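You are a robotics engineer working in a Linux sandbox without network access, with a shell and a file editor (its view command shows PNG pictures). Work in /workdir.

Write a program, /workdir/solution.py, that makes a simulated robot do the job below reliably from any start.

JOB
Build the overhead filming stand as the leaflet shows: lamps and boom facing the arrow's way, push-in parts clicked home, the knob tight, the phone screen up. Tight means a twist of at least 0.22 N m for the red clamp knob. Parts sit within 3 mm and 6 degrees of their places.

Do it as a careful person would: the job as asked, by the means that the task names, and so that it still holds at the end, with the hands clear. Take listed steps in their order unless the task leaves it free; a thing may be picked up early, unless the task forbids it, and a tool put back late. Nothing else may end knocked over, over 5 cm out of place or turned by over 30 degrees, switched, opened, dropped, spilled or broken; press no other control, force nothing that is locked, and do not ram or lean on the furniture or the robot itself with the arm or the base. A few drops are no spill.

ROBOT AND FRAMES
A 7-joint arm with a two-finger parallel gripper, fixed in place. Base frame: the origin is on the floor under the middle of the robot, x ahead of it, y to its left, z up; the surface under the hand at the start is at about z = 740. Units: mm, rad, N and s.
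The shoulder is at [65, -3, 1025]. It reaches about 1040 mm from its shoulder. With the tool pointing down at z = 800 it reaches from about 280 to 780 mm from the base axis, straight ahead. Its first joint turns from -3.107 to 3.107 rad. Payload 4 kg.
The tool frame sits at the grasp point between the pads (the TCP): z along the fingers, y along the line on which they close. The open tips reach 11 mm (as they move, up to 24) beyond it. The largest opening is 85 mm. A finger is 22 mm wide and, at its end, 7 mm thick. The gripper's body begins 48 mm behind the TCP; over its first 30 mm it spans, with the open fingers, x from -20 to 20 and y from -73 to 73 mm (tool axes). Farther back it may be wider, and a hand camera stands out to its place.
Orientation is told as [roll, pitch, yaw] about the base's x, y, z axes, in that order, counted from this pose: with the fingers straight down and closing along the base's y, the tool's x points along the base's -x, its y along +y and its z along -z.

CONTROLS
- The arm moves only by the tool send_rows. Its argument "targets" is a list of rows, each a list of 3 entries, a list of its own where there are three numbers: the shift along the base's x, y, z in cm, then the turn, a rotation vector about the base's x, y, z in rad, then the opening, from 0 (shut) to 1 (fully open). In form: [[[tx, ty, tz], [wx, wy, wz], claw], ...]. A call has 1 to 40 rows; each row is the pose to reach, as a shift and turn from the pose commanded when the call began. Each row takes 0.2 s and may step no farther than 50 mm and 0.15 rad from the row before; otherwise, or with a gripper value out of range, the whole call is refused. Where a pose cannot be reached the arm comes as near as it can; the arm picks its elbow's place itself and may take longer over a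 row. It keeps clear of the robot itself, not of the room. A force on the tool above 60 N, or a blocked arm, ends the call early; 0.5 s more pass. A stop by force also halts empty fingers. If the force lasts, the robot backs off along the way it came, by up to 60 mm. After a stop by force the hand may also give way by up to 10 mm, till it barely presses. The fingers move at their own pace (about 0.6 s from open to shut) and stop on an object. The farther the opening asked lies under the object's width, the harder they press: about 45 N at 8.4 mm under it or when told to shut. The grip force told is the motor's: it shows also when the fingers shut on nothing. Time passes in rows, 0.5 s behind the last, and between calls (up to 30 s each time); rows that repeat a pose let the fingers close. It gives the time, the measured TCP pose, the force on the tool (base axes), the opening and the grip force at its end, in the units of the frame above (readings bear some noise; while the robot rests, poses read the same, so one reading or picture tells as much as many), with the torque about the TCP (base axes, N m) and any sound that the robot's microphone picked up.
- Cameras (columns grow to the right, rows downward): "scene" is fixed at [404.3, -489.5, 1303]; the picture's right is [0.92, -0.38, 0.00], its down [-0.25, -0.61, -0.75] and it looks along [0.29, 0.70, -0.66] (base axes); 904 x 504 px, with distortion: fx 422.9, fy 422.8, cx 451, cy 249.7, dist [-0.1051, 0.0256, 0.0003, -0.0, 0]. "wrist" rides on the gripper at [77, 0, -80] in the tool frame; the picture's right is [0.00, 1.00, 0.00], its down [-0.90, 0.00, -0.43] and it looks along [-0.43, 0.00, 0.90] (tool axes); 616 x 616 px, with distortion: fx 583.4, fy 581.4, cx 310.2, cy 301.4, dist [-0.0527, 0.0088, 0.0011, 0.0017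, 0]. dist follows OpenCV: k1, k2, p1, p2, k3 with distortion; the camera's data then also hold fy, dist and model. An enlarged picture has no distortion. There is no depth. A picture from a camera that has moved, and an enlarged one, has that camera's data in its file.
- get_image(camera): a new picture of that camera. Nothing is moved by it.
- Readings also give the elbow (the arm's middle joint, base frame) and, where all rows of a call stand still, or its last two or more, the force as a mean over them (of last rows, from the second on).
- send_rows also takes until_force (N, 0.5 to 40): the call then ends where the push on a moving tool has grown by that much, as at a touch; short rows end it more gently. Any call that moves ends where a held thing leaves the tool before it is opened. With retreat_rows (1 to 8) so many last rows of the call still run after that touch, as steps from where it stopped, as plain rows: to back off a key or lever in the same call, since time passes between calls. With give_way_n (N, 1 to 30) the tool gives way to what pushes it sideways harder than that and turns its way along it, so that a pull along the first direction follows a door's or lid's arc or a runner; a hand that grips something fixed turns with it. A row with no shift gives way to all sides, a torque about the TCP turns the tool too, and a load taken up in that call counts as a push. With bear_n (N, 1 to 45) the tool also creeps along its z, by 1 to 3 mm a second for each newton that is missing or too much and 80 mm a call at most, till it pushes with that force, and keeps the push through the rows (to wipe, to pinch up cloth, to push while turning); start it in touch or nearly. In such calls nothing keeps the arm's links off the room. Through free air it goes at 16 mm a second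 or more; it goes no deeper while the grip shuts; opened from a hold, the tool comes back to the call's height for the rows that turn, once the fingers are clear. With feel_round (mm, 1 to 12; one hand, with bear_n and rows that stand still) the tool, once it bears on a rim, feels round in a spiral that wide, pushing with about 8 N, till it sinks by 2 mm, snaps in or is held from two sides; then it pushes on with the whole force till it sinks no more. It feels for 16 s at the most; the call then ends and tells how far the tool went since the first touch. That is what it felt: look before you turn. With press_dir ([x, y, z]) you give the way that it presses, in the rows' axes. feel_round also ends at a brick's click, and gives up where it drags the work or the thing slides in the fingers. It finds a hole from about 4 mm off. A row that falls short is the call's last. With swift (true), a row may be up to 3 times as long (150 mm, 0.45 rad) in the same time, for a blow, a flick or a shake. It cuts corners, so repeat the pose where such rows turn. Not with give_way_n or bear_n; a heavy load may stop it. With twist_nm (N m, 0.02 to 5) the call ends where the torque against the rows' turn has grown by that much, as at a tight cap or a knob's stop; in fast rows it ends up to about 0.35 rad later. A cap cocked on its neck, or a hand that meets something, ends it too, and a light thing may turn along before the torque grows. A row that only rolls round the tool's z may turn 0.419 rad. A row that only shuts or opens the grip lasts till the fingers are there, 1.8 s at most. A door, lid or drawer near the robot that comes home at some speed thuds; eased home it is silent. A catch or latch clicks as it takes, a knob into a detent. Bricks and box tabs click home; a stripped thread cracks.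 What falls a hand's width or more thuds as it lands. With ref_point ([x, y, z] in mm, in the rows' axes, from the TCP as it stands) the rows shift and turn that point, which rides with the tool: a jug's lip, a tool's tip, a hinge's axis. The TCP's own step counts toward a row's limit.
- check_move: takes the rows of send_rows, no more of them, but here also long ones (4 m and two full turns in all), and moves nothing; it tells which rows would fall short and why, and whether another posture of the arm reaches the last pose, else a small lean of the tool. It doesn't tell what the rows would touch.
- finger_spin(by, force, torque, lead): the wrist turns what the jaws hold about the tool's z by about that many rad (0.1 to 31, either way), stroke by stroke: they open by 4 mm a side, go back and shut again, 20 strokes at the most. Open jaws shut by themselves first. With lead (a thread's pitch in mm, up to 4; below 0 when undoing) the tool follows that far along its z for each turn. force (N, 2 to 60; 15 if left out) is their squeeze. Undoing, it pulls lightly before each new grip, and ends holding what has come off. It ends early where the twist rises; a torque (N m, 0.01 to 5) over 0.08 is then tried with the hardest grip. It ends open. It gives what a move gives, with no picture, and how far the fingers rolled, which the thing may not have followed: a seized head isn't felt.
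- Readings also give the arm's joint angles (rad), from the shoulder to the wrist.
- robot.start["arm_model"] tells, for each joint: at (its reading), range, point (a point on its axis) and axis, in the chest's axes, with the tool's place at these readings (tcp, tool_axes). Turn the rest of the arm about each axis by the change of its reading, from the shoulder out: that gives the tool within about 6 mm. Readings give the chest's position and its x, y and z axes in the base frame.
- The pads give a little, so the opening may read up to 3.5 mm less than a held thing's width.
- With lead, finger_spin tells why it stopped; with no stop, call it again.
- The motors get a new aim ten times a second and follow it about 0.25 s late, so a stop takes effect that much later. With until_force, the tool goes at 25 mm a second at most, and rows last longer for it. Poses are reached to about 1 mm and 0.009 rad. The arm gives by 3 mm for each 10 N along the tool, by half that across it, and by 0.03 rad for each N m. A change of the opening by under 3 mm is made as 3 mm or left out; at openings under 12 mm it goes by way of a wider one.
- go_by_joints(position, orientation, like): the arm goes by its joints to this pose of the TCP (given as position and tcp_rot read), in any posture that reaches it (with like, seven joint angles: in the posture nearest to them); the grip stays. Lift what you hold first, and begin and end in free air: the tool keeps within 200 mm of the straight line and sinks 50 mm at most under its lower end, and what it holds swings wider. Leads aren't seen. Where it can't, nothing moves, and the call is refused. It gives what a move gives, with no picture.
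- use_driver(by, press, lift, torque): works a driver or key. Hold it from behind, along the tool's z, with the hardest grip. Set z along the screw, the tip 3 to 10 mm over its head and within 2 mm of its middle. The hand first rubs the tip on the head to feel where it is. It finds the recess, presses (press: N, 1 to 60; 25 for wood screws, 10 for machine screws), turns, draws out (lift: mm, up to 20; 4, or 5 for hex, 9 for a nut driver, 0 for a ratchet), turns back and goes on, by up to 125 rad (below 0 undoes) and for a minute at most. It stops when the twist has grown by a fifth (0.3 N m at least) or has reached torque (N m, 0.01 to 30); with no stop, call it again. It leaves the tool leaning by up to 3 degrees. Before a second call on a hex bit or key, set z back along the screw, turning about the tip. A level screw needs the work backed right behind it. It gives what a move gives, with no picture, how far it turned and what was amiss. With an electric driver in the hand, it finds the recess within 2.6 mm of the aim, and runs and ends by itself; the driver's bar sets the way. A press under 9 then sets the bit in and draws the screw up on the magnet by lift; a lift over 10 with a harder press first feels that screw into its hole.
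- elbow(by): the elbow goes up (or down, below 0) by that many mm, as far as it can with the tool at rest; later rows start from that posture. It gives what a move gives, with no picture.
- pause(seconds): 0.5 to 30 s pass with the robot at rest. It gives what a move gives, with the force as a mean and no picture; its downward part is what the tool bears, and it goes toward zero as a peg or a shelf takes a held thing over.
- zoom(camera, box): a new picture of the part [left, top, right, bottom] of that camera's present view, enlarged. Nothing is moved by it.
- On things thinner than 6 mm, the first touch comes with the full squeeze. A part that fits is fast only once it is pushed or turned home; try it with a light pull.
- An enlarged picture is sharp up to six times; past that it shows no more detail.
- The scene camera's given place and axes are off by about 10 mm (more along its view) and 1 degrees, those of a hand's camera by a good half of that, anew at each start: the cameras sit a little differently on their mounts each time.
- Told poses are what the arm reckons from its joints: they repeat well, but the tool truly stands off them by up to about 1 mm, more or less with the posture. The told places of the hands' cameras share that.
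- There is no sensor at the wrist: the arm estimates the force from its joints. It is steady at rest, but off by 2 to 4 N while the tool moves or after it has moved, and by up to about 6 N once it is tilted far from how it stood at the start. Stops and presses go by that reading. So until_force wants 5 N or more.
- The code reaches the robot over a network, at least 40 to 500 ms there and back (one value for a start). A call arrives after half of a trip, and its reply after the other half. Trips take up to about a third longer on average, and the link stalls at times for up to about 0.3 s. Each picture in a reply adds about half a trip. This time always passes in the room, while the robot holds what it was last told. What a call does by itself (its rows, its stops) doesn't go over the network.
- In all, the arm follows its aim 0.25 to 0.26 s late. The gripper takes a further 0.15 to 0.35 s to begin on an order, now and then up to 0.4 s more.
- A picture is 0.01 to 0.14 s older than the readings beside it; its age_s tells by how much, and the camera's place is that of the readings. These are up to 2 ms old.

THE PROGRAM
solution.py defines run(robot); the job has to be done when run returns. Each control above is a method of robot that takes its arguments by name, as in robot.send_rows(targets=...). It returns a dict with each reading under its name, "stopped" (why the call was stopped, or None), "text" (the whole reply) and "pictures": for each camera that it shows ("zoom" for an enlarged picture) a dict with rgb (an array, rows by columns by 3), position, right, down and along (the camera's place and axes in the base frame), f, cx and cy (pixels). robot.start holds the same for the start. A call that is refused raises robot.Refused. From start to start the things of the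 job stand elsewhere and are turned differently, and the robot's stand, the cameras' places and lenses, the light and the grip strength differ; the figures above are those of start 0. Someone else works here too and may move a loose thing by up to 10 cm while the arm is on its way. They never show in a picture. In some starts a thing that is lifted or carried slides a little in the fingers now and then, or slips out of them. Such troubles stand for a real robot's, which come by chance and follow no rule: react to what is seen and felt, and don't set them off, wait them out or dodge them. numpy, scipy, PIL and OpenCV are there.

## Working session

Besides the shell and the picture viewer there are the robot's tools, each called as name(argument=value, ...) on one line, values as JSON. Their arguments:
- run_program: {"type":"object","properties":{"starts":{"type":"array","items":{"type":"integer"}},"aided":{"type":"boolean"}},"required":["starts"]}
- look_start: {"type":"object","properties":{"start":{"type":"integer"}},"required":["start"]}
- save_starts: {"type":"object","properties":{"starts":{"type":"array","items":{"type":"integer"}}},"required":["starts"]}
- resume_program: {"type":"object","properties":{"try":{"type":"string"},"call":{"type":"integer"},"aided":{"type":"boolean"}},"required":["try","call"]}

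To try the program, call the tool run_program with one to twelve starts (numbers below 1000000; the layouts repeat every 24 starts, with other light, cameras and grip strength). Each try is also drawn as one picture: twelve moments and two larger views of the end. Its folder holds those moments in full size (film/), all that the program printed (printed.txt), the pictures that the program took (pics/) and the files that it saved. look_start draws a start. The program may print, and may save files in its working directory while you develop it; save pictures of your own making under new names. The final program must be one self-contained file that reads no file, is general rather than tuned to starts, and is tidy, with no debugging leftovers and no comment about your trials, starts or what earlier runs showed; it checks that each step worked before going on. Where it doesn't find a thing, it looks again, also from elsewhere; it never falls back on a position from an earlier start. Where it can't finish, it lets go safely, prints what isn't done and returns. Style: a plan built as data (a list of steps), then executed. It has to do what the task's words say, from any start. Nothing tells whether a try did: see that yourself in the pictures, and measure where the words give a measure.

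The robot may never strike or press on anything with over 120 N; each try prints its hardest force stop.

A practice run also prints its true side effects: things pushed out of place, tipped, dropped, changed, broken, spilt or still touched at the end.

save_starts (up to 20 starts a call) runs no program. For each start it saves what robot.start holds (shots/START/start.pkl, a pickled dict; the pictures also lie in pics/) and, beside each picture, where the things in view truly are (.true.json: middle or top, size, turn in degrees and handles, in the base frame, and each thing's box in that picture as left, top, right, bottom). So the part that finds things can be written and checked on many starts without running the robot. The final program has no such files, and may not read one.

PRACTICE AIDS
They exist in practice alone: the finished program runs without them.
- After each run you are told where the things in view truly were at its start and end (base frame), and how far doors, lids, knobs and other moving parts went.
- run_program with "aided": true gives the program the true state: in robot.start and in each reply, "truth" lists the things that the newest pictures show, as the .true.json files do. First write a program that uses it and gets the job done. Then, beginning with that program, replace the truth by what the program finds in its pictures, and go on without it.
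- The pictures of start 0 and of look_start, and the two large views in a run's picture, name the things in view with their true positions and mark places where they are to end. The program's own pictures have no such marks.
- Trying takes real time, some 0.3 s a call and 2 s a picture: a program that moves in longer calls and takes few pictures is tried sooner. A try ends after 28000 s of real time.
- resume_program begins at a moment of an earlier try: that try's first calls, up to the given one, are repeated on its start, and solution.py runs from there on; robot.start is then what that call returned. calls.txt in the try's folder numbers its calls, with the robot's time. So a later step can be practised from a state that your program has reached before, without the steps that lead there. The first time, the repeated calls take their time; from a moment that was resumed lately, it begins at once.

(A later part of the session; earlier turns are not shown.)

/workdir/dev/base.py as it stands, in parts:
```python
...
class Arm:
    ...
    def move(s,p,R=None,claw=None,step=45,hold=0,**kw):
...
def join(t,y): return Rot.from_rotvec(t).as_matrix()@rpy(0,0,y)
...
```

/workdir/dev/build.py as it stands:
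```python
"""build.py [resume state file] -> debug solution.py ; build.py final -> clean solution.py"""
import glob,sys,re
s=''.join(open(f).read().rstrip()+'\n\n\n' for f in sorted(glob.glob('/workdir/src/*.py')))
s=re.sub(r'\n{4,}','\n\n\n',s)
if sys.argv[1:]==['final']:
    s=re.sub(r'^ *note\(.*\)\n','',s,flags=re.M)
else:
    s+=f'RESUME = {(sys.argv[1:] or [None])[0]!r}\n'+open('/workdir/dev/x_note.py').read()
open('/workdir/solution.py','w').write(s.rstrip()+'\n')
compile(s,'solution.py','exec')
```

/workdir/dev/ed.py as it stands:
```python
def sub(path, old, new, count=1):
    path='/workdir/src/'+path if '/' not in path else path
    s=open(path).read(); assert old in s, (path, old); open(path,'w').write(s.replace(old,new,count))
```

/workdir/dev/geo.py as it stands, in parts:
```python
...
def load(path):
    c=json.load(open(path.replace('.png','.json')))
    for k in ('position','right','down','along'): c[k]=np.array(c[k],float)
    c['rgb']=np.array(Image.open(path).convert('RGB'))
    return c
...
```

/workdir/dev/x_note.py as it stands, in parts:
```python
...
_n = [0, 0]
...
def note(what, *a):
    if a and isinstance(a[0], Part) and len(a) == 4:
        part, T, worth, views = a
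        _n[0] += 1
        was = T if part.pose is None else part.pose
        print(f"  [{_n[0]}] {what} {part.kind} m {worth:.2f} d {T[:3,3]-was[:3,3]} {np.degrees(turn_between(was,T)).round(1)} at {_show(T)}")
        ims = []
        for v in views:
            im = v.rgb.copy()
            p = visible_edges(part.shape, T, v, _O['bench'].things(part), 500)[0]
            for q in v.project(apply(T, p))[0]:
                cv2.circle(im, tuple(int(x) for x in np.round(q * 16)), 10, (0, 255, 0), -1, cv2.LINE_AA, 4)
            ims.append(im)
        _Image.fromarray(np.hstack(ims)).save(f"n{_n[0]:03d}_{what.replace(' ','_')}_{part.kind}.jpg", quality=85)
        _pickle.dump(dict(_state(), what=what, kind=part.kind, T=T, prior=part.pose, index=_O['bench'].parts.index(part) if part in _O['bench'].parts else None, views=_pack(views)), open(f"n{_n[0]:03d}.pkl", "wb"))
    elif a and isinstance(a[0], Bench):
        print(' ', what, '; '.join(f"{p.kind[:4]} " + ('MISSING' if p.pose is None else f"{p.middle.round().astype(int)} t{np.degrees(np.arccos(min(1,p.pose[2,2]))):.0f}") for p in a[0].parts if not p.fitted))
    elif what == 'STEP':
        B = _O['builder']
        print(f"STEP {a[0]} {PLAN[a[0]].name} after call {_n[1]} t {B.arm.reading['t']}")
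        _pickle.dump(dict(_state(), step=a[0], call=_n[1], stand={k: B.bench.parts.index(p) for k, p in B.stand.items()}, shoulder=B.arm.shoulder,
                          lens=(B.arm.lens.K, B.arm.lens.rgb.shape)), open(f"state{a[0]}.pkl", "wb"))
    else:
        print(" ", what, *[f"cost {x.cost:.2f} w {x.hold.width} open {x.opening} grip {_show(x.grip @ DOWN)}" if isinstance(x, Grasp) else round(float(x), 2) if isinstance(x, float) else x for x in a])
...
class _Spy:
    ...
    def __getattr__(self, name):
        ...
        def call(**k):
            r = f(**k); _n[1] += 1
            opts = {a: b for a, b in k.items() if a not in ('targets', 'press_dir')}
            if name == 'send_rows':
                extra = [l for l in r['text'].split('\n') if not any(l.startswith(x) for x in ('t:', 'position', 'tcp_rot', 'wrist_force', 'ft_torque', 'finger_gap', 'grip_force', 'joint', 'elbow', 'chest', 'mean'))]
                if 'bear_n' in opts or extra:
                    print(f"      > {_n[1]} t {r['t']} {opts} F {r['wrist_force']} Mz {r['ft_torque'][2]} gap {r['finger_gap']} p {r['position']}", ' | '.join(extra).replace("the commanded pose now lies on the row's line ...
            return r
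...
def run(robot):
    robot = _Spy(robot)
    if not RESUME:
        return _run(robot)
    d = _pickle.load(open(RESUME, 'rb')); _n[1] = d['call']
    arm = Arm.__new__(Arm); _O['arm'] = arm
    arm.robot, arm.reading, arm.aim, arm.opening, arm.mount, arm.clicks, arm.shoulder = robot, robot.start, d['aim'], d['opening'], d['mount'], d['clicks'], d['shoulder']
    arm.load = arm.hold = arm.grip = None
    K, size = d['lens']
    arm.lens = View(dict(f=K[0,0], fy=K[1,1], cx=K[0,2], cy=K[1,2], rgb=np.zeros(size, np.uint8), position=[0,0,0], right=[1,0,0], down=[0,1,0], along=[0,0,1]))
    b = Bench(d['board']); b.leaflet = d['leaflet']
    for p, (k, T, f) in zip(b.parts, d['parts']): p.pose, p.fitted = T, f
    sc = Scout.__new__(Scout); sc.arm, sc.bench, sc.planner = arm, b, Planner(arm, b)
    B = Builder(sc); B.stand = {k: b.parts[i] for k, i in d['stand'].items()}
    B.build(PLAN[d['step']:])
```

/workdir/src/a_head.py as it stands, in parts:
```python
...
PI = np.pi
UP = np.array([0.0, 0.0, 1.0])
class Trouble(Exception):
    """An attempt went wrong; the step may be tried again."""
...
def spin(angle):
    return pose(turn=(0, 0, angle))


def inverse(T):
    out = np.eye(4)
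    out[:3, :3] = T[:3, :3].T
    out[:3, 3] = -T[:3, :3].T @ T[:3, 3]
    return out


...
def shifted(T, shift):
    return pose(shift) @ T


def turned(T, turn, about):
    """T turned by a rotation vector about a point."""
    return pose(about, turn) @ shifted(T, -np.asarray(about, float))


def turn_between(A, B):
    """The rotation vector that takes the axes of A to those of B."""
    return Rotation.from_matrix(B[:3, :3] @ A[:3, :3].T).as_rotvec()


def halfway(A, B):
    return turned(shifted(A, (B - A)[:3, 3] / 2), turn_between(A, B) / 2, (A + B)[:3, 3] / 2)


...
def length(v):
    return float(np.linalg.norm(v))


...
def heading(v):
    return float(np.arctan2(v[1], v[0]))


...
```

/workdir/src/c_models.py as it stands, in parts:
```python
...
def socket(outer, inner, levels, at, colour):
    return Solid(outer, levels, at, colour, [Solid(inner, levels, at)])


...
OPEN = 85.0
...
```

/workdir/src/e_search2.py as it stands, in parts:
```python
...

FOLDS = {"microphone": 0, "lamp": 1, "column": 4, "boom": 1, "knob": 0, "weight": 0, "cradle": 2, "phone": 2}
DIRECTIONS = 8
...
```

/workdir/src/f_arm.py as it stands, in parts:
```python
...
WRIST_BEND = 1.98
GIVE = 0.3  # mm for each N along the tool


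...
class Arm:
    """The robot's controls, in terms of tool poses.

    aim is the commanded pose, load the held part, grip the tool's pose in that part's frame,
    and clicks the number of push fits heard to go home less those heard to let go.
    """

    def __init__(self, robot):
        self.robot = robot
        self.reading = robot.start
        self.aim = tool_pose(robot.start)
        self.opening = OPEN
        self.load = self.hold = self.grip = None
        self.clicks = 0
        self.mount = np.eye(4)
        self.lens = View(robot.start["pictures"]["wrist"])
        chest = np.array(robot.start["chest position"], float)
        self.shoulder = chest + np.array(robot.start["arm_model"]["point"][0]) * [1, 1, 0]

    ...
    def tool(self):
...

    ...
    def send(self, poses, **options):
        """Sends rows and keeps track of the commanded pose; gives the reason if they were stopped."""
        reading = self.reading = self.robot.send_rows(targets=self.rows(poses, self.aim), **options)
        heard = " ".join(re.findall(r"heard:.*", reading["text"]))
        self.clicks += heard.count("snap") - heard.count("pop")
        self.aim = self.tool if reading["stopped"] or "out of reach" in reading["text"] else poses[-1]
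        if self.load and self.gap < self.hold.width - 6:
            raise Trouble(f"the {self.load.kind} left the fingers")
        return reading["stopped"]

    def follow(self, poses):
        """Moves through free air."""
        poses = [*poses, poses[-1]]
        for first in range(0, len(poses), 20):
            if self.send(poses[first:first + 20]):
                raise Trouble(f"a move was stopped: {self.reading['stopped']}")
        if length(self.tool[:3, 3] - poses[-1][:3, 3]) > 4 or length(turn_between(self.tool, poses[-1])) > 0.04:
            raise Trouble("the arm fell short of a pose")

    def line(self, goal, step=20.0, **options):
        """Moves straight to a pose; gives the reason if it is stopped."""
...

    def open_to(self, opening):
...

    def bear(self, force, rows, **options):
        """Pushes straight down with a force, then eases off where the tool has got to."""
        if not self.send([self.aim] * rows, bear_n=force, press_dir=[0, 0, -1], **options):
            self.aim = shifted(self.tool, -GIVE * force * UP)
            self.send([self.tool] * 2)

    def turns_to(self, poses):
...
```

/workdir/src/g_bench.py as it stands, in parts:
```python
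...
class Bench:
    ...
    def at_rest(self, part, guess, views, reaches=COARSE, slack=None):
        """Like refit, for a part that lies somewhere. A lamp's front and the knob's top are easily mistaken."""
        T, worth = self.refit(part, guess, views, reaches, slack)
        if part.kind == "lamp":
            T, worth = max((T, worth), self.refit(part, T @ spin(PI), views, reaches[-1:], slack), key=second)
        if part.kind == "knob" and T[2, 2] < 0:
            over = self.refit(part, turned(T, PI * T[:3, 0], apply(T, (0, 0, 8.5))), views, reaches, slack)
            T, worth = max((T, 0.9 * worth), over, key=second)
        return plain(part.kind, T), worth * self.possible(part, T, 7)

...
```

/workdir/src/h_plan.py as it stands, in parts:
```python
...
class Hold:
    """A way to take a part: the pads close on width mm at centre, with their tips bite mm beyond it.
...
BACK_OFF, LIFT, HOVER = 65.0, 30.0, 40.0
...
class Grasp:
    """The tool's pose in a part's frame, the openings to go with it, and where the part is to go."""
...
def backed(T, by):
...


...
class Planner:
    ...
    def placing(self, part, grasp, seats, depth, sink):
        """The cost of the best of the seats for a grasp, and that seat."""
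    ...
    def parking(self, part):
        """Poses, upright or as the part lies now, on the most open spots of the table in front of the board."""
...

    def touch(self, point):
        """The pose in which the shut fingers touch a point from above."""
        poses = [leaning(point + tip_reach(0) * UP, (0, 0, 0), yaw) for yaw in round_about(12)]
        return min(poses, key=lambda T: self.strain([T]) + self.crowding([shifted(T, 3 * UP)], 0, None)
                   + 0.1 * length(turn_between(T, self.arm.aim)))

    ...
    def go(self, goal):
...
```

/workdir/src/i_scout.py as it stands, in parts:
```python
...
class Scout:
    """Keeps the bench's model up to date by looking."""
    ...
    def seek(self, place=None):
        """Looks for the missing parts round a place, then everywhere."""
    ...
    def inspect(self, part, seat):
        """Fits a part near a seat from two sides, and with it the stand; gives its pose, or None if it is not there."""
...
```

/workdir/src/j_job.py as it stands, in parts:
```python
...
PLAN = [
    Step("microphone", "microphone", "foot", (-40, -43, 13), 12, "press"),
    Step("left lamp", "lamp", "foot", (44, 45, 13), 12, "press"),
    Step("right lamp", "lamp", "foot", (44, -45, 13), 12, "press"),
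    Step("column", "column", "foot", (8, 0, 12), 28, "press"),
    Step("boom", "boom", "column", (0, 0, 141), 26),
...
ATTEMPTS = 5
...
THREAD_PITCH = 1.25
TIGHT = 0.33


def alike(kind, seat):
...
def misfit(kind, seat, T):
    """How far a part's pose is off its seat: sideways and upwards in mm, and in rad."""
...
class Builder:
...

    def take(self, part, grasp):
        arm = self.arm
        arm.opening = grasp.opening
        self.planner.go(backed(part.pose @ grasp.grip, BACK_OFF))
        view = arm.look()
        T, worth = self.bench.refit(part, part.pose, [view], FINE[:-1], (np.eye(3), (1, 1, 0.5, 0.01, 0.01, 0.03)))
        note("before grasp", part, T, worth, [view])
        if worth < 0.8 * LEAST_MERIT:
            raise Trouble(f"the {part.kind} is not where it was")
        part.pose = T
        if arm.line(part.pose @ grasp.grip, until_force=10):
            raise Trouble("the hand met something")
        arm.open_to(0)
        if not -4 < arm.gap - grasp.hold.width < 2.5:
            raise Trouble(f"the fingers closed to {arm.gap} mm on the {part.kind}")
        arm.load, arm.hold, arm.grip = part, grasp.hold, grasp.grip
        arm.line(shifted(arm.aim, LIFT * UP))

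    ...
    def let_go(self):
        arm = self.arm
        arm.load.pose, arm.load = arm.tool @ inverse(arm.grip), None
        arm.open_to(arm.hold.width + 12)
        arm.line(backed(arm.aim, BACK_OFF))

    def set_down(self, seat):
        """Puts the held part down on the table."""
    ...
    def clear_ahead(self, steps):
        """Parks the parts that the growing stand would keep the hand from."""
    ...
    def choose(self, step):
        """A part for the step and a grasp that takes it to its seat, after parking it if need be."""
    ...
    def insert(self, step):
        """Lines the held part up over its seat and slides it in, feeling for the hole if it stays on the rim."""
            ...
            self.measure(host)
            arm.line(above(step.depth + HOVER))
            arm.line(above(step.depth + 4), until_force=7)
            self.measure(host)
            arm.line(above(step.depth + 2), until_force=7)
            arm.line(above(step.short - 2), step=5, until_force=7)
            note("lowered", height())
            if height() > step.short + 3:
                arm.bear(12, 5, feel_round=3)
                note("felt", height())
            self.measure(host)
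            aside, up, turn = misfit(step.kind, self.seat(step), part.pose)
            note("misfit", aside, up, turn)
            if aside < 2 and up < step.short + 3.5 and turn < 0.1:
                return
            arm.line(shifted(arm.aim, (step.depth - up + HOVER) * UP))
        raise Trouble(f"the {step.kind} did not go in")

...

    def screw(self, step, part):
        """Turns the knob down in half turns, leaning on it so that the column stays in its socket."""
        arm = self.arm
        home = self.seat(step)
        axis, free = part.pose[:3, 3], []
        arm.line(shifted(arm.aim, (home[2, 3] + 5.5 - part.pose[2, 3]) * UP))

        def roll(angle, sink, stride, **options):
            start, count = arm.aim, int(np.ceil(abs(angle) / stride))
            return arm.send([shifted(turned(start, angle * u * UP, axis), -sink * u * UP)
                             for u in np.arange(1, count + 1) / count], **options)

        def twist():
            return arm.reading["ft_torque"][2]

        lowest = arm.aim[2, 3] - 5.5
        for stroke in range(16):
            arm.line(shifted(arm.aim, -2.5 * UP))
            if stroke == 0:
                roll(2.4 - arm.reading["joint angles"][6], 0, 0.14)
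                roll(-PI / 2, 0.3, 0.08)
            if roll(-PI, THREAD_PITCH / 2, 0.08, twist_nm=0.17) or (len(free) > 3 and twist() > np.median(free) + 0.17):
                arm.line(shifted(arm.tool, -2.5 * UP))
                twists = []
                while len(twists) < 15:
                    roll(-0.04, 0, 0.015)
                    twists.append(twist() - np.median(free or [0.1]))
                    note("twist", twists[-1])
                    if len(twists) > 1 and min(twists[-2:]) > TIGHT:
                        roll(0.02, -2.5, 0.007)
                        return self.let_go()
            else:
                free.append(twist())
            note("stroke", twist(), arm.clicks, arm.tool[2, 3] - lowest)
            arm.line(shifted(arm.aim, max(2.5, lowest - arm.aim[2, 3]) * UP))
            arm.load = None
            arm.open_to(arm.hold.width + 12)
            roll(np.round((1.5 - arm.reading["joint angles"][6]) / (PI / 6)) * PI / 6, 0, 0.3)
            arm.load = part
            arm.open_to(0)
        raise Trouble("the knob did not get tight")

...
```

```bash
cd /workdir; cat runs/014_start4/printed.txt | cut -c1-330; tail -30 runs/014_start4/calls.txt | cut -c1-200
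```

```text
  [1] search for ['cradle', 'boom', 'phone', 'knob', 'weight', 'weight', 'lamp', 'lamp', 'column', 'microphone'] in 9 views
  survey crad [ 443 -169  754] t0; boom [ 638 -146  776] t0; phon [ 556 -335  763] t0; knob [472 187 757] t0; weig [552 116 757] t0; weig [474  98 757] t0; lamp [702 201 795] t0; lamp [731 284 787] t0; colu [701  25 834] t0; micr [702 -71 791] t0
STEP 0 microphone after call 33 t 58.5
  ahead cradle 0.01
  ahead boom 0.01
  ahead phone 0.0
  ahead knob 0.0
  ahead weight inf
  [2] locate weight m 0.82 d [-0.28  0.22  0.33] [0.  0.  1.1] at [552.01 116.36 750.01] rpy [  0.   -0.  -37.9]
  park weight cost 0.00 w 38 open 58 grip [-0.   -0.   25.83] rpy [ 0.  0. 15.]
  [3] before grasp weight m 0.87 d [-0.25 -0.39  0.27] [-0.1 -0.3  0. ] at [551.77 115.97 750.29] rpy [  0.1  -0.3 -37.9]
  [4] in hand weight m 0.95 d [ 0.1   0.08 -0.21] [-0.1 -0.2  0.1] at [389.42 273.46 781.04] rpy [ -0.   -0.2 -30. ]
      > 47 t 120.7 {'until_force': 6} F [-1.3, 1.7, 5.1] Mz 0.04 gap 36.4 p [390.1, 273.0, 767.3] stopped in row 4: force; 
  ahead weight 0.0
  ahead column 0.01
  [5] locate microphone m 0.61 d [-0.32 -0.12  0.35] [ 0.   0.  33.2] at [701.41 -70.82 749.51] rpy [-0.  -0.  -8.4]
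  grasp cost 0.00 w 24 open 44 grip [ 0.   -0.   84.66] rpy [  0.  -0. 150.]
  [6] before grasp microphone m 0.67 d [-0.12  0.16 -0.48] [ 0.2  0.1 -0. ] at [701.3  -70.67 749.03] rpy [ -0.1   0.2 -98.4]
  [7] in hand microphone m 0.69 d [-0.17 -0.04 -0.51] [-0.   0.   0.2] at [531.88  33.11 815.17] rpy [ -0.2  -0.  -89.9]
  [8] host foot m 0.83 d [-0.31  0.06  0.16] [ 0.  0. -0.] at [575.11  -6.83 750.14] rpy [ -0.1  -0.  -90. ]
  [9] in hand microphone m 0.74 d [-0.21  0.18 -0.27] [0.  0.1 0.1] at [531.73  33.49 778.52] rpy [ -0.3  -0.  -89.8]
  [10] host foot m 0.71 d [ 0.03 -0.37 -0.  ] [ 0.  0. -0.] at [575.14  -7.2  750.14] rpy [ -0.1  -0.  -90. ]
  lowered -0.55
  [11] in hand microphone m 0.66 d [-0.05  0.04 -0.24] [-0.  -0.1  0.1] at [532.04  32.53 762.61] rpy [ -0.2  -0.1 -89.7]
  [12] host foot m 0.71 d [ 0.08 -0.22 -0.04] [ 0. -0.  0.] at [575.23  -7.42 750.1 ] rpy [ -0.1   0.  -90. ]
  misfit 0.18 -0.56 0.0
      > 75 t 172.1 {'until_force': 7} F [-0.7, -1.6, 2.7] Mz 0.02 gap 0.0 p [533.7, 34.5, 870.6] stopped in row 5: force; 
      > 76 t 175.1 {'bear_n': 12} F [-2.4, -0.6, 10.4] Mz 0.06 gap 0.0 p [534.6, 34.4, 870.3] 
  pressed 12 -0.71 0
      > 78 t 179.0 {'bear_n': 18} F [-6.5, -2.1, 19.0] Mz 0.02 gap 0.0 p [534.3, 35.0, 869.3] heard: snap
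  pressed 18 -2.01 1
Traceback (most recent call last):
  File "solution.py", line 1817, in run
    return _run(robot)
  File "solution.py", line 1745, in run
    Builder(Scout(Arm(robot))).build(PLAN)
    ~~~~~~~~~~~~~~~~~~~~~~~~~~~~~~~~^^^^^^
  File "solution.py", line 1741, in build
    self.perform(steps[k:])
    ~~~~~~~~~~~~^^^^^^^^^^^
  File "solution.py", line 1730, in perform
    T = self.scout.inspect(part, seat)
  File "solution.py", line 1430, in inspect
    views = [self.glance(apply(seat, part.shape.middle), 300, aside, 0.8, part) for aside in (-1.4, -0.25)]
             ~~~~~~~~~~~^^^^^^^^^^^^^^^^^^^^^^^^^^^^^^^^^^^^^^^^^^^^^^^^^^^^^^^
  File "solution.py", line 1385, in glance
    self.planner.go(self.planner.vantage(target, distance, aside, slant, part))
    ~~~~~~~~~~~~~~~^^^^^^^^^^^^^^^^^^^^^^^^^^^^^^^^^^^^^^^^^^^^^^^^^^^^^^^^^^^^
  File "solution.py", line 1324, in go
    self.arm.follow(self.route(goal))
    ~~~~~~~~~~~~~~~^^^^^^^^^^^^^^^^^^
  File "solution.py", line 889, in follow
    raise Trouble("the arm fell short of a pose")
<run_path>.Trouble: the arm fell short of a pose
54 134.4 s get_image
55 141.5 s send_rows
56 145.2 s send_rows
57 145.3 s get_image
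58 148.8 s send_rows
59 150.4 s send_rows
60 151.6 s send_rows
61 154.7 s send_rows
62 154.8 s zoom
63 156.3 s send_rows
64 158.5 s send_rows
65 158.6 s zoom
66 160.0 s send_rows
67 161.6 s send_rows
68 161.7 s zoom
69 163.8 s send_rows
70 165.4 s send_rows
71 167.2 s send_rows
72 168.8 s send_rows
73 168.9 s get_image
74 170.5 s send_rows
75 172.1 s send_rows
76 175.1 s send_rows
77 176.1 s send_rows
78 179.0 s send_rows
79 180.0 s send_rows
80 181.4 s send_rows
81 183.2 s send_rows
82 187.8 s send_rows
83 189.4 s send_rows
```

```bash
cd /workdir; cat > /tmp/e1.py <<'EOF'
exec(open('dev/ed.py').read())
sub('f_arm.py', 'GIVE = 0.3  # mm for each N along the tool\n', 'GIVE = 0.6  # mm that the commanded pose runs ahead of the tool for each N of a push\n')
sub('f_arm.py', '''        self.aim = self.tool if reading["stopped"] or "out of reach" in reading["text"] else poses[-1]
''', '''        astray = length(reading["wrist_force"]) < 7 and length((self.tool - poses[-1])[:3, 3]) > 2.5
        self.aim = self.tool if reading["stopped"] or astray else poses[-1]
''')
sub('f_arm.py', '''        if length(self.tool[:3, 3] - poses[-1][:3, 3]) > 4 or length(turn_between(self.tool, poses[-1])) > 0.04:
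            raise Trouble("the arm fell short of a pose")
''', '''        if not self.near(poses[-1], 2.5, 0.03) and self.near(poses[-1], 30, 0.2):
            self.aim = self.tool
            self.line(poses[-1], until_force=10)
        if not self.near(poses[-1], 4, 0.04):
            raise Trouble("the arm fell short of a pose")

    def near(self, T, far, angle):
        return length((self.tool - T)[:3, 3]) < far and length(turn_between(self.tool, T)) < angle
''')
sub('f_arm.py', '''        """Pushes straight down with a force, then eases off where the tool has got to."""
        if not self.send([self.aim] * rows, bear_n=force, press_dir=[0, 0, -1], **options):
            self.aim = shifted(self.tool, -GIVE * force * UP)
            self.send([self.tool] * 2)
''', '''        """Pushes straight down with a force, which lasts till the next move."""
        if not self.send([self.aim] * rows, bear_n=force, press_dir=[0, 0, -1], **options):
            self.aim = shifted(self.tool, -GIVE * max(0, self.reading["wrist_force"][2]) * UP)
''')
sub('j_job.py', '''                arm.bear(12, 5, feel_round=3)
''', '''                arm.bear(12, 5, feel_round=3)
                arm.line(arm.tool)
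''')
EOF
python3 /tmp/e1.py; python3 dev/build.py /workdir/runs/014_start4/state0.pkl; grep -n "feel_round" runs/01[0-3]_start4/printed.txt | cut -c1-400 | head
```

```text
(no output)
```

resume_program(try="014_start4", call=33)

```text
start 4: the program crashed; ended at 786 s after 335 calls; force stops 0; side effects: none; picture: runs/015_start4/film.png
truly, at the start (base frame, mm): steel counterweight middle [552.0, 116.0, 756.0], turned -58.0 degrees; steel counterweight middle [474.0, 98.0, 756.0], turned 21.0 degrees; wooden boom middle [637.0, -145.0, 776.0], turned -169.0 degrees; red phone middle [555.0, -335.0, 762.0], turned -90.0 degrees; small fill lamp middle [701.0, 201.0, 795.0], turned 30.0 degrees; small fill lamp middle [732.0, 283.0, 786.0], turned 154.0 degrees; small microphone middle [701.0, -71.0, 791.0], turned 42.0 degrees; square column middle [701.0, 25.0, 833.0], turned -122.0 degrees; red clamp knob middle [472.0, 187.0, 756.0], turned -116.0 degrees; yellow phone cradle middle [442.0, -169.0, 752.0], turned 17.0 degrees; blue iron foot middle [575.0, -7.0, 769.0], turned -90.0 degrees; filming stand parts board middle [595.0, -45.0, 756.0], turned -90.0 degrees
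truly, at the end (base frame, mm): steel counterweight middle [389.0, 273.0, 747.0], turned -57.0 degrees; steel counterweight middle [577.0, 50.0, 929.0], turned 25.0 degrees; wooden boom middle [576.0, -39.0, 929.0], turned -91.0 degrees; red phone middle [556.0, -335.0, 762.0], turned -90.0 degrees; small fill lamp middle [621.0, -51.0, 808.0], turned -90.0 degrees; small fill lamp middle [531.0, -51.0, 808.0], turned -89.0 degrees; small microphone middle [533.0, 33.0, 804.0], turned 51.0 degrees; square column middle [576.0, -15.0, 845.0], turned -91.0 degrees; red clamp knob middle [576.0, -15.0, 929.0], turned -37.0 degrees; yellow phone cradle middle [442.0, -169.0, 752.0], turned 17.0 degrees; blue iron foot middle [576.0, -7.0, 769.0], turned -90.0 degrees; filming stand parts board middle [596.0, -45.0, 756.0], turned -90.0 degrees
 -0.16  0.24] [ 0.   0.  -0.1] at [576.67 -15.68 902.6 ] rpy [  0.4   0.  -91. ]
  [65] in hand weight m 0.94 d [-0.04 -0.05  0.04] [-0.2  0.   0.1] at [577.6   50.58 960.25] rpy [  0.3  -0.1 -91. ]
  [66] host boom m 0.57 d [-0.26 -0.32  0.14] [0.  0.  0.1] at [576.41 -16.   902.74] rpy [  0.4   0.  -90.8]
  lowered 0.15
  [67] in hand weight m 0.91 d [-0.12  0.12  0.25] [0.1 0.  0.1] at [577.02  50.64 923.23] rpy [  0.3  -0.1 -90.9]
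  [68] host boom m 0.40 d [-0.3   0.16 -0.  ] [ 0.  0. -0.] at [576.11 -15.84 902.73] rpy [  0.4   0.  -90.9]
  misfit 0.2 0.49 0.0
  [69] inspect weight m 0.82 d [ 0.31 -1.08 -0.77] [-0.4  0.1  0.6] at [577.39  50.18 922.38] rpy [  0.2  -0.4 -90.3]
  [70] stand boom m 0.77 d [ 0.34 -0.07 -0.42] [-0.1  0.1 -0. ] at [576.44 -15.91 902.31] rpy [  0.3  -0.1 -90.9]
  result 0.24 0.18 0.01
STEP 7 upper weight after call 357 t 764.3
  [71] locate weight m 0.80 d [-0.1   0.16  0.33] [0.  0.  1.6] at [390.76 272.95 740.93] rpy [ -0.   -2.6 -14.9]
  grasp cost 0.00 w 38 open 58 grip [-0.   -0.   25.83] rpy [ 0. -0. 30.]
  [72] before grasp weight m 0.77 d [ 0.03 -0.22  0.15] [ 0.1  0.6 -0. ] at [390.79 272.73 741.09] rpy [   2.1   -0.1 -104.9]
      > 368 t 786.1 {} F [-0.8, -0.9, 1.1] Mz 0.09 gap 22.0 p [389.1, 273.9, 972.9] heard: thud | stopped in row 7: the held thing left the tool; the commanded pose is now the measured one
Traceback (most recent call last):
  File "solution.py", line 1835, in run
    B.build(PLAN[d['step']:])
    ~~~~~~~^^^^^^^^^^^^^^^^^^
  File "solution.py", line 1748, in build
    self.perform(steps[k:])
    ~~~~~~~~~~~~^^^^^^^^^^^
  File "solution.py", line 1731, in perform
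    self.insert(step)
    ~~~~~~~~~~~^^^^^^
  File "solution.py", line 1640, in insert
    self.planner.go(over if step.host == "foot" else over @ pose((0, 35, 0)))
    ~~~~~~~~~~~~~~~^^^^^^^^^^^^^^^^^^^^^^^^^^^^^^^^^^^^^^^^^^^^^^^^^^^^^^^^^^
  File "solution.py", line 1330, in go
    self.arm.follow(self.route(goal))
    ~~~~~~~~~~~~~~~^^^^^^^^^^^^^^^^^^
  File "solution.py", line 887, in follow
    if self.send(poses[first:first + 20]):
       ~~~~~~~~~^^^^^^^^^^^^^^^^^^^^^^^^^
  File "solution.py", line 880, in send
    raise Trouble(f"the {self.load.kind} left the fingers")
<run_path>.Trouble: the weight left the fingers
```

```bash
cd /workdir; cat runs/015_start4/printed.txt | cut -c1-200 | sed -n '20,400p' | grep -v "host \|in hand"
```

```text
      > 68 t 139.9 {'until_force': 7} F [-0.7, -1.1, 3.4] Mz 0.1 gap 23.7 p [532.0, 33.1, 848.6] stopped in row 5: force; 
  lowered -0.82
  misfit 0.53 -0.48 0.0
      > 76 t 150.6 {'until_force': 7} F [-2.1, -0.4, 2.9] Mz 0.2 gap 0.0 p [533.4, 34.1, 870.9] stopped in row 4: force; 
      > 77 t 153.6 {'bear_n': 12} F [-2.9, -0.1, 12.0] Mz 0.08 gap 0.0 p [533.6, 34.2, 870.7] 
  pressed 12 -0.89 0
      > 78 t 156.6 {'bear_n': 18} F [-3.2, 1.1, 16.4] Mz 0.14 gap 0.0 p [533.5, 33.8, 869.4] heard: snap
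  pressed 18 -2.19 1
  [12] inspect microphone m 0.70 d [-0.38 -0.13 -0.48] [0.2 0.1 1. ] at [532.07  33.17 762.22] rpy [  0.    0.1 -88.8]
  result 0.56 -1.19 0.0
STEP 1 left lamp after call 85 t 172.3
  ahead weight 0.0
  [13] locate lamp m 0.58 d [-0.19 -0.03  0.53] [ 0.  -0.  -0.1] at [701.34 201.34 749.69] rpy [-0.   0.  29.3]
  [14] locate lamp m 0.59 d [0.37 0.07 0.01] [-0.  -0.   0.4] at [731.45 283.62 741.3 ] rpy [  0.    0.  153.9]
  grasp cost 0.02 w 36 open 56 grip [ 0.   -0.   91.58] rpy [  0.  -0. 180.]
  [15] before grasp lamp m 0.79 d [-0.63 -0.4   0.2 ] [-0.1  0.4  0.9] at [700.71 200.94 749.89] rpy [ 0.1  0.4 30.2]
      > 107 t 217.3 {'until_force': 7} F [-1.7, -1.5, 4.3] Mz -0.02 gap 36.0 p [621.0, -51.6, 856.0] stopped in row 5: force; 
  lowered 0.08
  misfit 0.34 0.26 0.0
      > 115 t 227.8 {'until_force': 7} F [-1.8, 0.1, 3.8] Mz 0.04 gap 0.0 p [621.7, -50.6, 878.8] stopped in row 4: force; 
      > 116 t 230.7 {'bear_n': 12} F [-2.3, 0.0, 12.5] Mz 0.17 gap 0.0 p [622.8, -50.4, 878.4] 
  pressed 12 -1.97 1
      > 117 t 233.7 {'bear_n': 18} F [-3.3, 0.4, 18.3] Mz 0.12 gap 0.0 p [622.6, -50.4, 877.3] heard: snap
  pressed 18 -3.07 2
  [22] inspect lamp m 0.64 d [ 0.24 -0.78 -0.89] [-0.5 -0.4  0.4] at [621.02 -51.37 762.59] rpy [  0.3  -0.3 -89.4]
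  result 0.62 -0.84 0.01
STEP 2 right lamp after call 124 t 248.6
  [23] locate lamp m 0.65 d [1.97 1.28 0.68] [ 0.8 -1.8  1. ] at [733.43 284.9  741.97] rpy [ -1.5   1.3 154.8]
  grasp cost 0.21 w 36 open 56 grip [ 2.43  0.   91.36] rpy [ 0.  10.3  0. ]
  [24] before grasp lamp m 0.68 d [ 0.74 -0.18  0.  ] [ 0.   0.2 -0.4] at [734.16 284.72 741.98] rpy [ -1.4   1.1 154.5]
      > 143 t 286.8 {'until_force': 7} F [0.8, -1.3, 4.2] Mz 0.18 gap 36.0 p [530.3, -53.2, 856.2] stopped in row 5: force; 
  lowered 0.06
  misfit 0.16 -0.19 0.01
      > 151 t 297.3 {'until_force': 7} F [-2.6, -0.5, 3.4] Mz 0.24 gap 0.0 p [530.2, -50.6, 878.5] stopped in row 4: force; 
      > 152 t 300.3 {'bear_n': 12} F [-3.1, -0.7, 12.0] Mz 0.11 gap 0.0 p [530.7, -50.4, 878.3] 
  pressed 12 -1.3 2
      > 153 t 303.3 {'bear_n': 18} F [-5.1, -0.2, 18.7] Mz 0.02 gap 0.0 p [530.9, -50.6, 877.5] heard: snap
  pressed 18 -2.1 3
  [31] inspect lamp m 0.68 d [ 0.24 -0.83  0.28] [-0.7 -0.  -0.2] at [530.65 -51.45 763.  ] rpy [ -0.   -0.5 -89.6]
  result 0.58 -0.32 0.01
STEP 3 column after call 159 t 312.8
  [32] locate column m 0.62 d [ 0.28 -0.09 -0.19] [ 0.   0.  -0.2] at [701.69  25.26 749.72] rpy [-0.  -0.  58.2]
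  grasp cost 0.01 w 34 open 54 grip [ -0.    0.  148.8] rpy [ 0. -0.  0.]
  [33] before grasp column m 0.69 d [0.65 0.01 0.29] [ 0.1 -0.2  0.3] at [702.34  25.26 750.01] rpy [   0.2    0.2 -121.5]
      > 177 t 349.1 {'until_force': 7} F [-0.4, -1.3, 3.2] Mz 0.15 gap 34.0 p [575.4, -15.5, 912.1] stopped in row 8: force; 
  lowered 1.31
  misfit 0.93 1.28 0.01
      > 185 t 359.6 {'until_force': 7} F [-0.9, 1.0, 4.9] Mz 0.1 gap 0.0 p [575.9, -15.4, 953.3] stopped in row 5: force; 
      > 186 t 362.6 {'bear_n': 12} F [-0.4, 0.6, 11.0] Mz 0.11 gap 0.0 p [576.7, -15.2, 952.9] 
  pressed 12 -2.97 3
      > 187 t 365.6 {'bear_n': 18} F [0.0, 0.3, 18.3] Mz 0.11 gap 0.0 p [578.1, -15.2, 952.8] 
  pressed 18 -3.07 3
      > 188 t 368.6 {'bear_n': 24} F [-2.7, 0.8, 25.3] Mz 0.1 gap 0.0 p [576.8, -14.8, 951.8] heard: snap
  pressed 24 -4.07 4
  [40] inspect column m 0.68 d [-0.31  0.64 -1.65] [0.2 0.2 0.5] at [575.42 -15.08 761.83] rpy [ -0.1   0.  -89.6]
  result 0.49 -0.34 0.01
STEP 4 boom after call 195 t 383.6
  [41] locate boom m 0.82 d [-0.42  0.31  0.84] [-0.  0. -0.] at [ 660.28 -140.68  750.08] rpy [   0.    -0.  -168.7]
  grasp cost 0.01 w 32 open 52 grip [-0.    0.   27.01] rpy [ 0. -0.  0.]
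  [42] before grasp boom m 0.76 d [ 0.3  -0.4   0.36] [ 0.1 -0.2 -0.1] at [ 660.58 -141.09  750.44] rpy [  -0.     0.2 -168.8]
  lowered -0.1
  misfit 0.33 -0.18 0.0
  [49] inspect boom m 0.79 d [ 0.28 -1.08  1.11] [ 2.9 -0.6 -0. ] at [576.08 -15.06 904.11] rpy [  0.6   3.2 -90. ]
  result 0.39 0.92 0.06
STEP 5 knob after call 220 t 430.0
  [50] locate knob m 0.61 d [-0.11  0.2  -0.31] [ 0.  -0.   0.4] at [471.86 187.3  749.32] rpy [-0.  -0.   4.6]
  grasp cost 0.00 w 40.6 open 60.6 grip [-0.   -0.   26.48] rpy [ 0.  0. 45.]
  [51] before grasp knob m 0.81 d [ 0.88 -0.31  0.38] [ 0.3 -0.2 -0.1] at [472.74 186.99 749.71] rpy [  0.2   0.3 -85.5]
      > 239 t 469.9 {'until_force': 7} F [-1.6, -2.1, 3.5] Mz 0.14 gap 40.5 p [575.8, -14.5, 954.8] stopped in row 3: force; 
  lowered 5.61
  misfit 0.33 5.69 0.01
      > 243 t 479.6 {} F [-2.0, -3.0, 2.7] Mz -0.37 gap 42.0 p [576.1, -15.3, 952.7] heard: pop
      > 245 t 486.9 {'twist_nm': 0.17} F [0.9, 0.3, 3.1] Mz 0.04 gap 42.0 p [575.8, -14.8, 952.5] stopped in row 7: the torque grew by the amount asked; the commanded pose is now the measured one
  twist 0.03
  twist -0.06
  twist 0.11
  twist 0.13
  twist 0.04
  twist 0.01
  twist 0.12
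  twist 0.01
  twist 0.05
  twist 0.0
  twist 0.0
  twist 0.09
  twist 0.02
  twist 0.01
  twist 0.09
  stroke 0.19 3 3.09
      > 263 t 508.1 {} F [0.5, -1.4, 1.1] Mz 0.16 gap 52.8 p [576.1, -14.6, 952.3] heard: snap
  stroke 0.1 4 2.69
  stroke 0.23 4 1.99
  stroke 0.12 4 1.19
  stroke 0.02 4 1.09
  stroke 0.17 4 0.49
  stroke 0.15 4 -0.11
  stroke 0.08 4 0.19
  stroke 0.2 4 -0.31
      > 315 t 688.6 {'twist_nm': 0.17} F [-0.1, -0.6, 3.2] Mz -0.14 gap 42.0 p [572.1, -12.7, 949.0] stopped in row 29: the torque grew by the amount asked; the commanded pose is now the measured one
  twist 0.21
  twist 0.27
  twist 0.3
  twist 0.4
  twist 0.48
      > 322 t 696.8 {} F [0.0, 1.9, 4.1] Mz 0.17 gap 42.0 p [572.9, -12.7, 948.6] heard: pop
      > 323 t 698.3 {} F [0.2, 1.1, 3.4] Mz 0.14 gap 52.8 p [572.9, -12.7, 948.6] heard: snap
  [58] inspect knob m 0.55 d [ 3.26 -2.48 -0.47] [-0.8  0.3 13.4] at [576.22 -15.29 922.34] rpy [-0.2  0.6 22.2]
  [59] stand boom m 0.76 d [ 0.58 -0.46 -1.75] [-3.2  0.2 -0.8] at [576.66 -15.52 902.36] rpy [  0.5  -0.  -90.8]
  result 0.6 -1.17 0.01
STEP 6 lower weight after call 329 t 710.1
  [60] locate weight m 0.80 d [ 0.27 -1.02 -0.6 ] [-1.1 -2.4 13.6] at [390.86 272.79 740.6 ] rpy [  0.   -2.7 -16.5]
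  [61] locate weight m 0.74 d [ 0.26 -0.06  0.22] [-0.  -0.  16.4] at [474.28  98.01 749.76] rpy [  0.   -0.  -34.9]
  grasp cost 0.00 w 38 open 58 grip [-0.    0.   25.83] rpy [ 0. -0.  0.]
  [62] before grasp weight m 0.77 d [ 0.23 -0.23  0.51] [-0.2 -0.4  0. ] at [474.5   97.78 750.28] rpy [  0.4  -0.2 -94.9]
  lowered 0.15
  misfit 0.2 0.49 0.0
  [69] inspect weight m 0.82 d [ 0.31 -1.08 -0.77] [-0.4  0.1  0.6] at [577.39  50.18 922.38] rpy [  0.2  -0.4 -90.3]
  [70] stand boom m 0.77 d [ 0.34 -0.07 -0.42] [-0.1  0.1 -0. ] at [576.44 -15.91 902.31] rpy [  0.3  -0.1 -90.9]
  result 0.24 0.18 0.01
STEP 7 upper weight after call 357 t 764.3
  [71] locate weight m 0.80 d [-0.1   0.16  0.33] [0.  0.  1.6] at [390.76 272.95 740.93] rpy [ -0.   -2.6 -14.9]
  grasp cost 0.00 w 38 open 58 grip [-0.   -0.   25.83] rpy [ 0. -0. 30.]
  [72] before grasp weight m 0.77 d [ 0.03 -0.22  0.15] [ 0.1  0.6 -0. ] at [390.79 272.73 741.09] rpy [   2.1   -0.1 -104.9]
      > 368 t 786.1 {} F [-0.8, -0.9, 1.1] Mz 0.09 gap 22.0 p [389.1, 273.9, 972.9] heard: thud | stopped in row 7: the held thing left the tool; the commanded pose is now the measured one
Traceback (most recent call last):
  File "solution.py", line 1835, in run
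    B.build(PLAN[d['step']:])
    ~~~~~~~^^^^^^^^^^^^^^^^^^
  File "solution.py", line 1748, in build
    self.perform(steps[k:])
    ~~~~~~~~~~~~^^^^^^^^^^^
  File "solution.py", line 1731, in perform
    self.insert(step)
    ~~~~~~~~~~~^^^^^^
  File "solution.py", line 1640, in insert
  File "solution.py", line 1330, in go
    self.arm.follow(self.route(goal))
    ~~~~~~~~~~~~~~~^^^^^^^^^^^^^^^^^^
  File "solution.py", line 887, in follow
    if self.send(poses[first:first + 20]):
       ~~~~~~~~~^^^^^^^^^^^^^^^^^^^^^^^^^
  File "solution.py", line 880, in send
    raise Trouble(f"the {self.load.kind} left the fingers")
<run_path>.Trouble: the weight left the fingers
```

View /workdir/runs/015_start4/film.png

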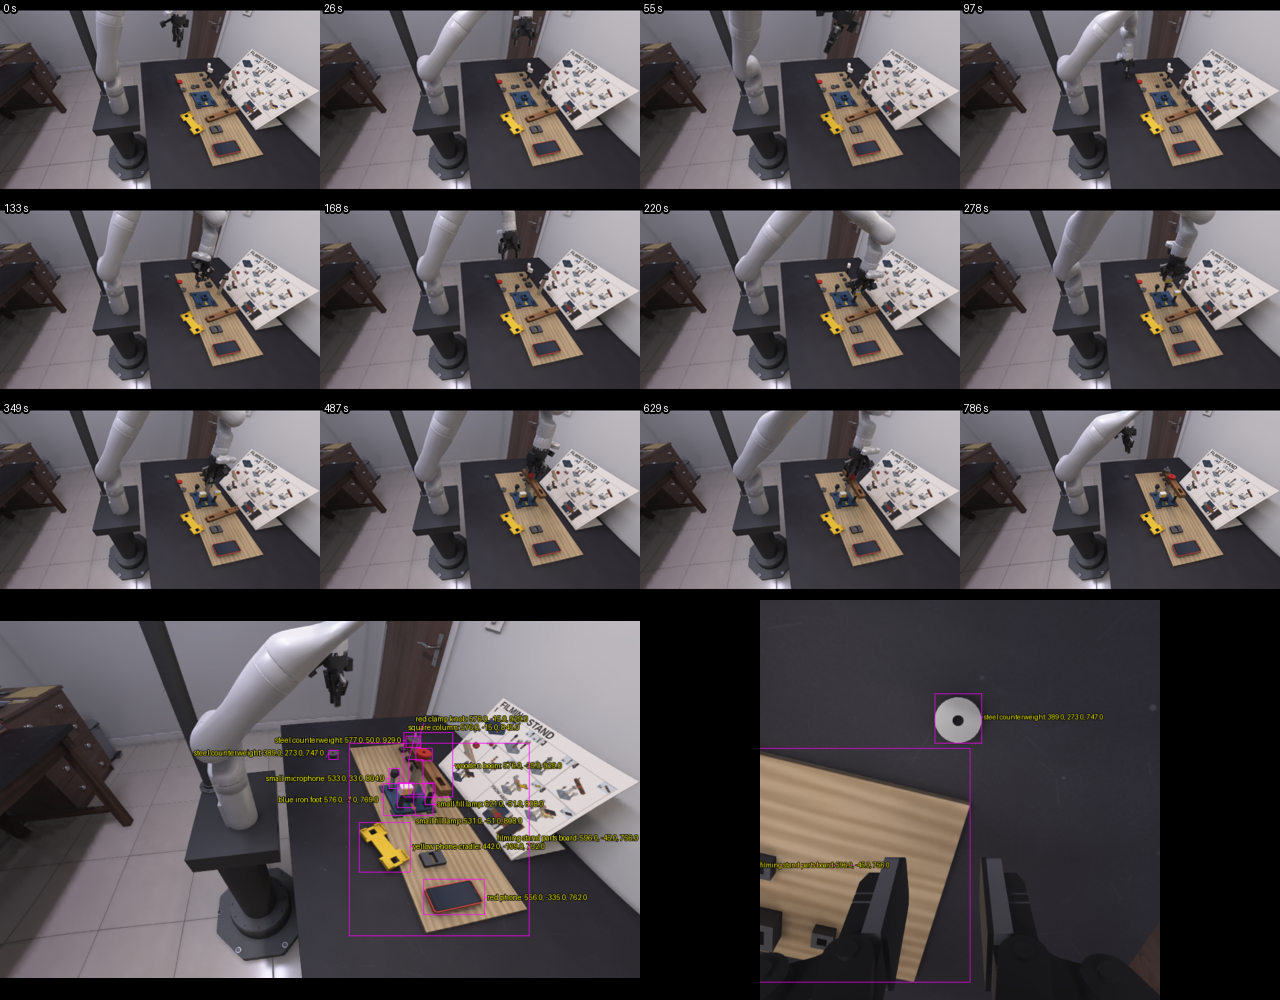

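```bash
cd /workdir; cat > /tmp/e2.py <<'EOF'
exec(open('dev/ed.py').read())
sub('f_arm.py', '''        astray = length(reading["wrist_force"]) < 7 and length((self.tool - poses[-1])[:3, 3]) > 2.5
        self.aim = self.tool if reading["stopped"] or astray else poses[-1]
        if self.load and self.gap < self.hold.width - 6:
            raise Trouble(f"the {self.load.kind} left the fingers")
''', '''        self.aim = self.tool if reading["stopped"] or "out of reach" in reading["text"] else poses[-1]
        if self.load and (self.gap < self.width - 6 or "left the tool" in reading["text"]):
            self.width = 0
            raise Trouble(f"the {self.load.kind} slipped")
''')
sub('f_arm.py', '''        self.load = self.hold = self.grip = None
        self.clicks = 0
''', '''        self.load = self.grip = None
        self.width = self.clicks = 0
''')
sub('f_arm.py', '''    aim is the commanded pose, load the held part, grip the tool's pose in that part's frame,
    and clicks the number of push fits heard to go home less those heard to let go.
''', '''    aim is the commanded pose, load the held part, grip the tool's pose in that part's frame, width the
    opening at which it was taken, and clicks the number of push fits heard to go home less those heard to let go.
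''')
sub('j_job.py', 'arm.load, arm.hold, arm.grip = part, grasp.hold, grasp.grip', 'arm.load, arm.width, arm.grip = part, arm.gap, grasp.grip')
sub('j_job.py', '''        arm.open_to(arm.hold.width + 12)
        arm.line(backed''', '''        arm.open_to(arm.gap + 14)
        arm.line(backed''')
s=open('src/j_job.py').read()
a=s.index('    def screw(self'); 
s=s[:a]+'''    def screw(self, step, part):
        """Turns the knob down in half turns, leaning on it so that the column stays in its socket."""
        arm, seat = self.arm, self.seat(step)
        axis, free = seat[:3, 3], []

        def roll(angle, sink, stride, **options):
            start, count = arm.aim, int(np.ceil(abs(angle) / stride))
            return arm.send([shifted(turned(start, angle * u * UP, axis), -sink * u * UP)
                             for u in np.arange(1, count + 1) / count], **options)

        def twist():
            return arm.reading["ft_torque"][2] - np.median(free or [0.1])

        def tighten():
            twists = []
            while len(twists) < 15 and (len(twists) < 5 or max(twists[-2:]) > 0.15):
                roll(-0.04, 0, 0.015)
                twists.append(twist())
                note("twist", twists[-1])
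                if len(twists) > 1 and min(twists[-2:]) > TIGHT:
                    return True

        if not arm.load:
            self.close_on(part, self.planner.grasp(part, [part.pose], 0, refuse=True))
        arm.load, level = None, arm.tool[2, 3]
        for _ in range(18):
            arm.line(shifted(arm.aim, (level - PRELOAD - arm.aim[2, 3]) * UP))
            angle = np.clip(arm.reading["joint angles"][6] + 2.2, 0.1, PI)
            stopped = roll(-angle, THREAD_PITCH * angle / (2 * PI), 0.09, twist_nm=0.17)
            level = max(level - THREAD_PITCH * angle / (2 * PI), (seat @ arm.grip)[2, 3])
            tight = False
            if stopped or twist() > 0.17:
                arm.line(shifted(arm.aim, (level - PRELOAD - arm.aim[2, 3]) * UP))
                tight = tighten()
            else:
                free.append(arm.reading["ft_torque"][2])
            note("stroke", twist(), arm.clicks, arm.tool[:3, 3] - (seat @ arm.grip)[:3, 3], arm.reading["wrist_force"], arm.gap)
            if abs(arm.gap - arm.width) > 4:
                break
            arm.open_to(arm.width + 12)
            if tight:
                arm.line(backed(arm.aim, BACK_OFF))
                return
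            arm.line(shifted(arm.aim, np.r_[axis[:2], level] - arm.aim[:3, 3]))
            roll(np.round((1.5 - arm.reading["joint angles"][6]) / (PI / 6)) * PI / 6, 0, 0.3)
            arm.open_to(0)
        raise Trouble("the knob did not get tight")

    # ------------------------------------------------------------ a whole step

    def confirm(self, step, part, slack=0.0):
        """Looks whether a part sits at its seat. If it does not, it counts as loose again."""
        seat = self.seat(step)
        if not FOLDS[step.kind] and part.pose is not None:
            seat = seat @ spin(heading((inverse(seat) @ part.pose)[:3, 0]))
        part.pose = T = self.scout.inspect(part, seat)
        if T is not None:
            aside, up, turn = misfit(step.kind, self.seat(step), T)
            note("result", aside, up, turn)
        part.fitted = T is not None and aside < 2.5 and abs(up) < 2.5 + slack and turn < 0.09
        if part.fitted:
            part.pose = T if slack or step.kind in ("boom", "cradle") else halfway(T, seat)
            self.stand[step.name] = part
        else:
            self.stand.pop(step.name, None)
        return part.fitted

    def perform(self, steps):
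        step = steps[0]
        if step.name not in self.stand:
            self.clear_ahead(steps)
            part, grasp = self.choose(step)
            self.take(part, grasp)
            self.insert(step)
            self.stand[step.name], part.fitted = part, True
            if step.finish != "screw":
                self.let_go()
        part = self.stand[step.name]
        if step.finish:
            getattr(self, step.finish)(step, part)
        if not self.confirm(step, part):
            raise Trouble(f"the {step.name} is not in its place")

    def recover(self, step):
        """Frees the hand after a trouble, and looks what has become of the part."""
        arm, place = self.arm, self.arm.tool[:3, 3]
        part = arm.load or self.stand.get(step.name)
        arm.width = 0
        arm.send([arm.aim] * 4)
        if arm.load and not part.fitted and arm.gap > 4:
            arm.width = arm.gap
            arm.line(shifted(arm.aim, (step.depth + LIFT) * UP), until_force=15)
            return self.set_down(self.planner.resting(part, arm.grip))
        arm.load = None
        if arm.opening < arm.gap + 5:
            arm.open_to(arm.gap + 14)
        arm.line(backed(arm.aim, BACK_OFF), until_force=15)
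        arm.open_to(OPEN)
        if part:
            part.pose = part.pose if part.fitted else None
            near = part.kind == step.kind and length((place - self.seat(step)[:3, 3])[:2]) < 70
            if not (near and self.confirm(step, part, step.short + 2)) and part.pose is None:
                self.scout.seek(place)

    def build(self, steps):
        """Works through the steps; gives those that are not done."""
        for k, step in enumerate(steps):
            note("STEP", PLAN.index(step))
            for attempt in range(ATTEMPTS):
                try:
                    if attempt:
                        self.recover(step)
                    self.perform(steps[k:])
                    break
                except (Trouble, self.arm.robot.Refused) as trouble:
                    print(f"{step.name}: {trouble}")
            else:
                return steps[k:]
        return []


def run(robot):
    left = Builder(Scout(Arm(robot))).build(PLAN)
    print("not done:", ", ".join(step.name for step in left)) if left else print("the stand is built")
'''
open('src/j_job.py','w').write(s)
sub('j_job.py', '''    def take(self, part, grasp):
        arm = self.arm
''', '''    def take(self, part, grasp):
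        self.close_on(part, grasp)
        self.arm.line(shifted(self.arm.aim, LIFT * UP))

    def close_on(self, part, grasp):
        arm = self.arm
''')
sub('j_job.py', '''        arm.load, arm.width, arm.grip = part, arm.gap, grasp.grip
        arm.line(shifted(arm.aim, LIFT * UP))
''', '''        arm.load, arm.width, arm.grip = part, arm.gap, grasp.grip
''')
sub('j_job.py', '''            self.close_on(part, self.planner.grasp(part, [part.pose], 0, refuse=True))
''', '''            grasp = self.planner.grasp(part, [part.pose], 0)
            if not grasp:
                raise Trouble("no way to take the knob")
            self.close_on(part, grasp)
''')
sub('j_job.py', 'TIGHT = 0.33\n', 'TIGHT = 0.33\nPRELOAD = 3.0\n')
sub('h_plan.py', '''    def touch(self, point):''', '''    def resting(self, part, grip):
        """Where to put down a part that is held already."""
        grasp = Grasp(Hold(None, self.arm.gap, 0, ()), grip)
        seat = self.placing(part, grasp, self.parking(part), 0, 0)[1]
        if seat is None:
            raise Trouble(f"no place to put the {part.kind} down")
        return seat

    def touch(self, point):''')
sub('e_search2.py', '"phone": 2}', '"phone": 1}')
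sub('g_bench.py', '''A lamp's front and the knob's top are easily mistaken."""''', '''Fronts and the knob's top are easily mistaken."""''')
sub('g_bench.py', '''if part.kind == "lamp":''', '''if part.kind in ("lamp", "phone"):''')

sub('dev/x_note.py', "arm.load = arm.hold = arm.grip = None", "arm.load = arm.grip = None; arm.width = 0")
sub('dev/x_note.py', "            r = f(**k); _n[1] += 1\n", """            t0 = _time.time(); r = f(**k); _n[1] += 1; _T[name] = _T.get(name, 0) + _time.time() - t0
            if name == 'send_rows':
                _log.write(f"{_n[1]} t {r['t']} rows {len(k['targets'])} p {r['position']} rot {r['tcp_rot']} F {r['wrist_force']} M {r['ft_torque']} gap {r['finger_gap']} q {r['joint angles']} stop {r['stopped']}\\n"); _log.flush()
""")
sub('dev/x_note.py', "_O = {}\n", "_O = {}\nimport time as _time\n_T = {}; _t0 = _time.time(); _log = open('log.txt', 'w')\n")
sub('dev/x_note.py', "t {B.arm.reading['t']}\")", "t {B.arm.reading['t']} wall {_time.time()-_t0:.0f} cpu {_time.process_time():.0f}\", {k: round(v) for k, v in _T.items()})")
sub('dev/x_note.py', "    B.build(PLAN[d['step']:])", "    print('left', B.build(PLAN[d['step']:]))")
EOF
python3 /tmp/e2.py; python3 dev/build.py /workdir/runs/015_start4/state5.pkl; tail -5 runs/015_start4/calls.txt; head -3 runs/015_start4/calls.txt; python3 - <<'EOF'
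import pickle
d=pickle.load(open('/workdir/runs/015_start4/state5.pkl','rb')); print(d['call'])
EOF
sed -n 218,223p runs/015_start4/calls.txt
```

```text
364 777.9 s get_image
365 781.4 s send_rows
366 783.1 s send_rows
367 784.3 s send_rows
368 786.1 s send_rows
1 1.0 s send_rows
2 5.8 s send_rows
3 10.4 s send_rows
220
218 426.2 s get_image
219 430.0 s send_rows
220 430.1 s get_image
221 434.9 s send_rows
222 435.0 s get_image
223 438.6 s send_rows
```

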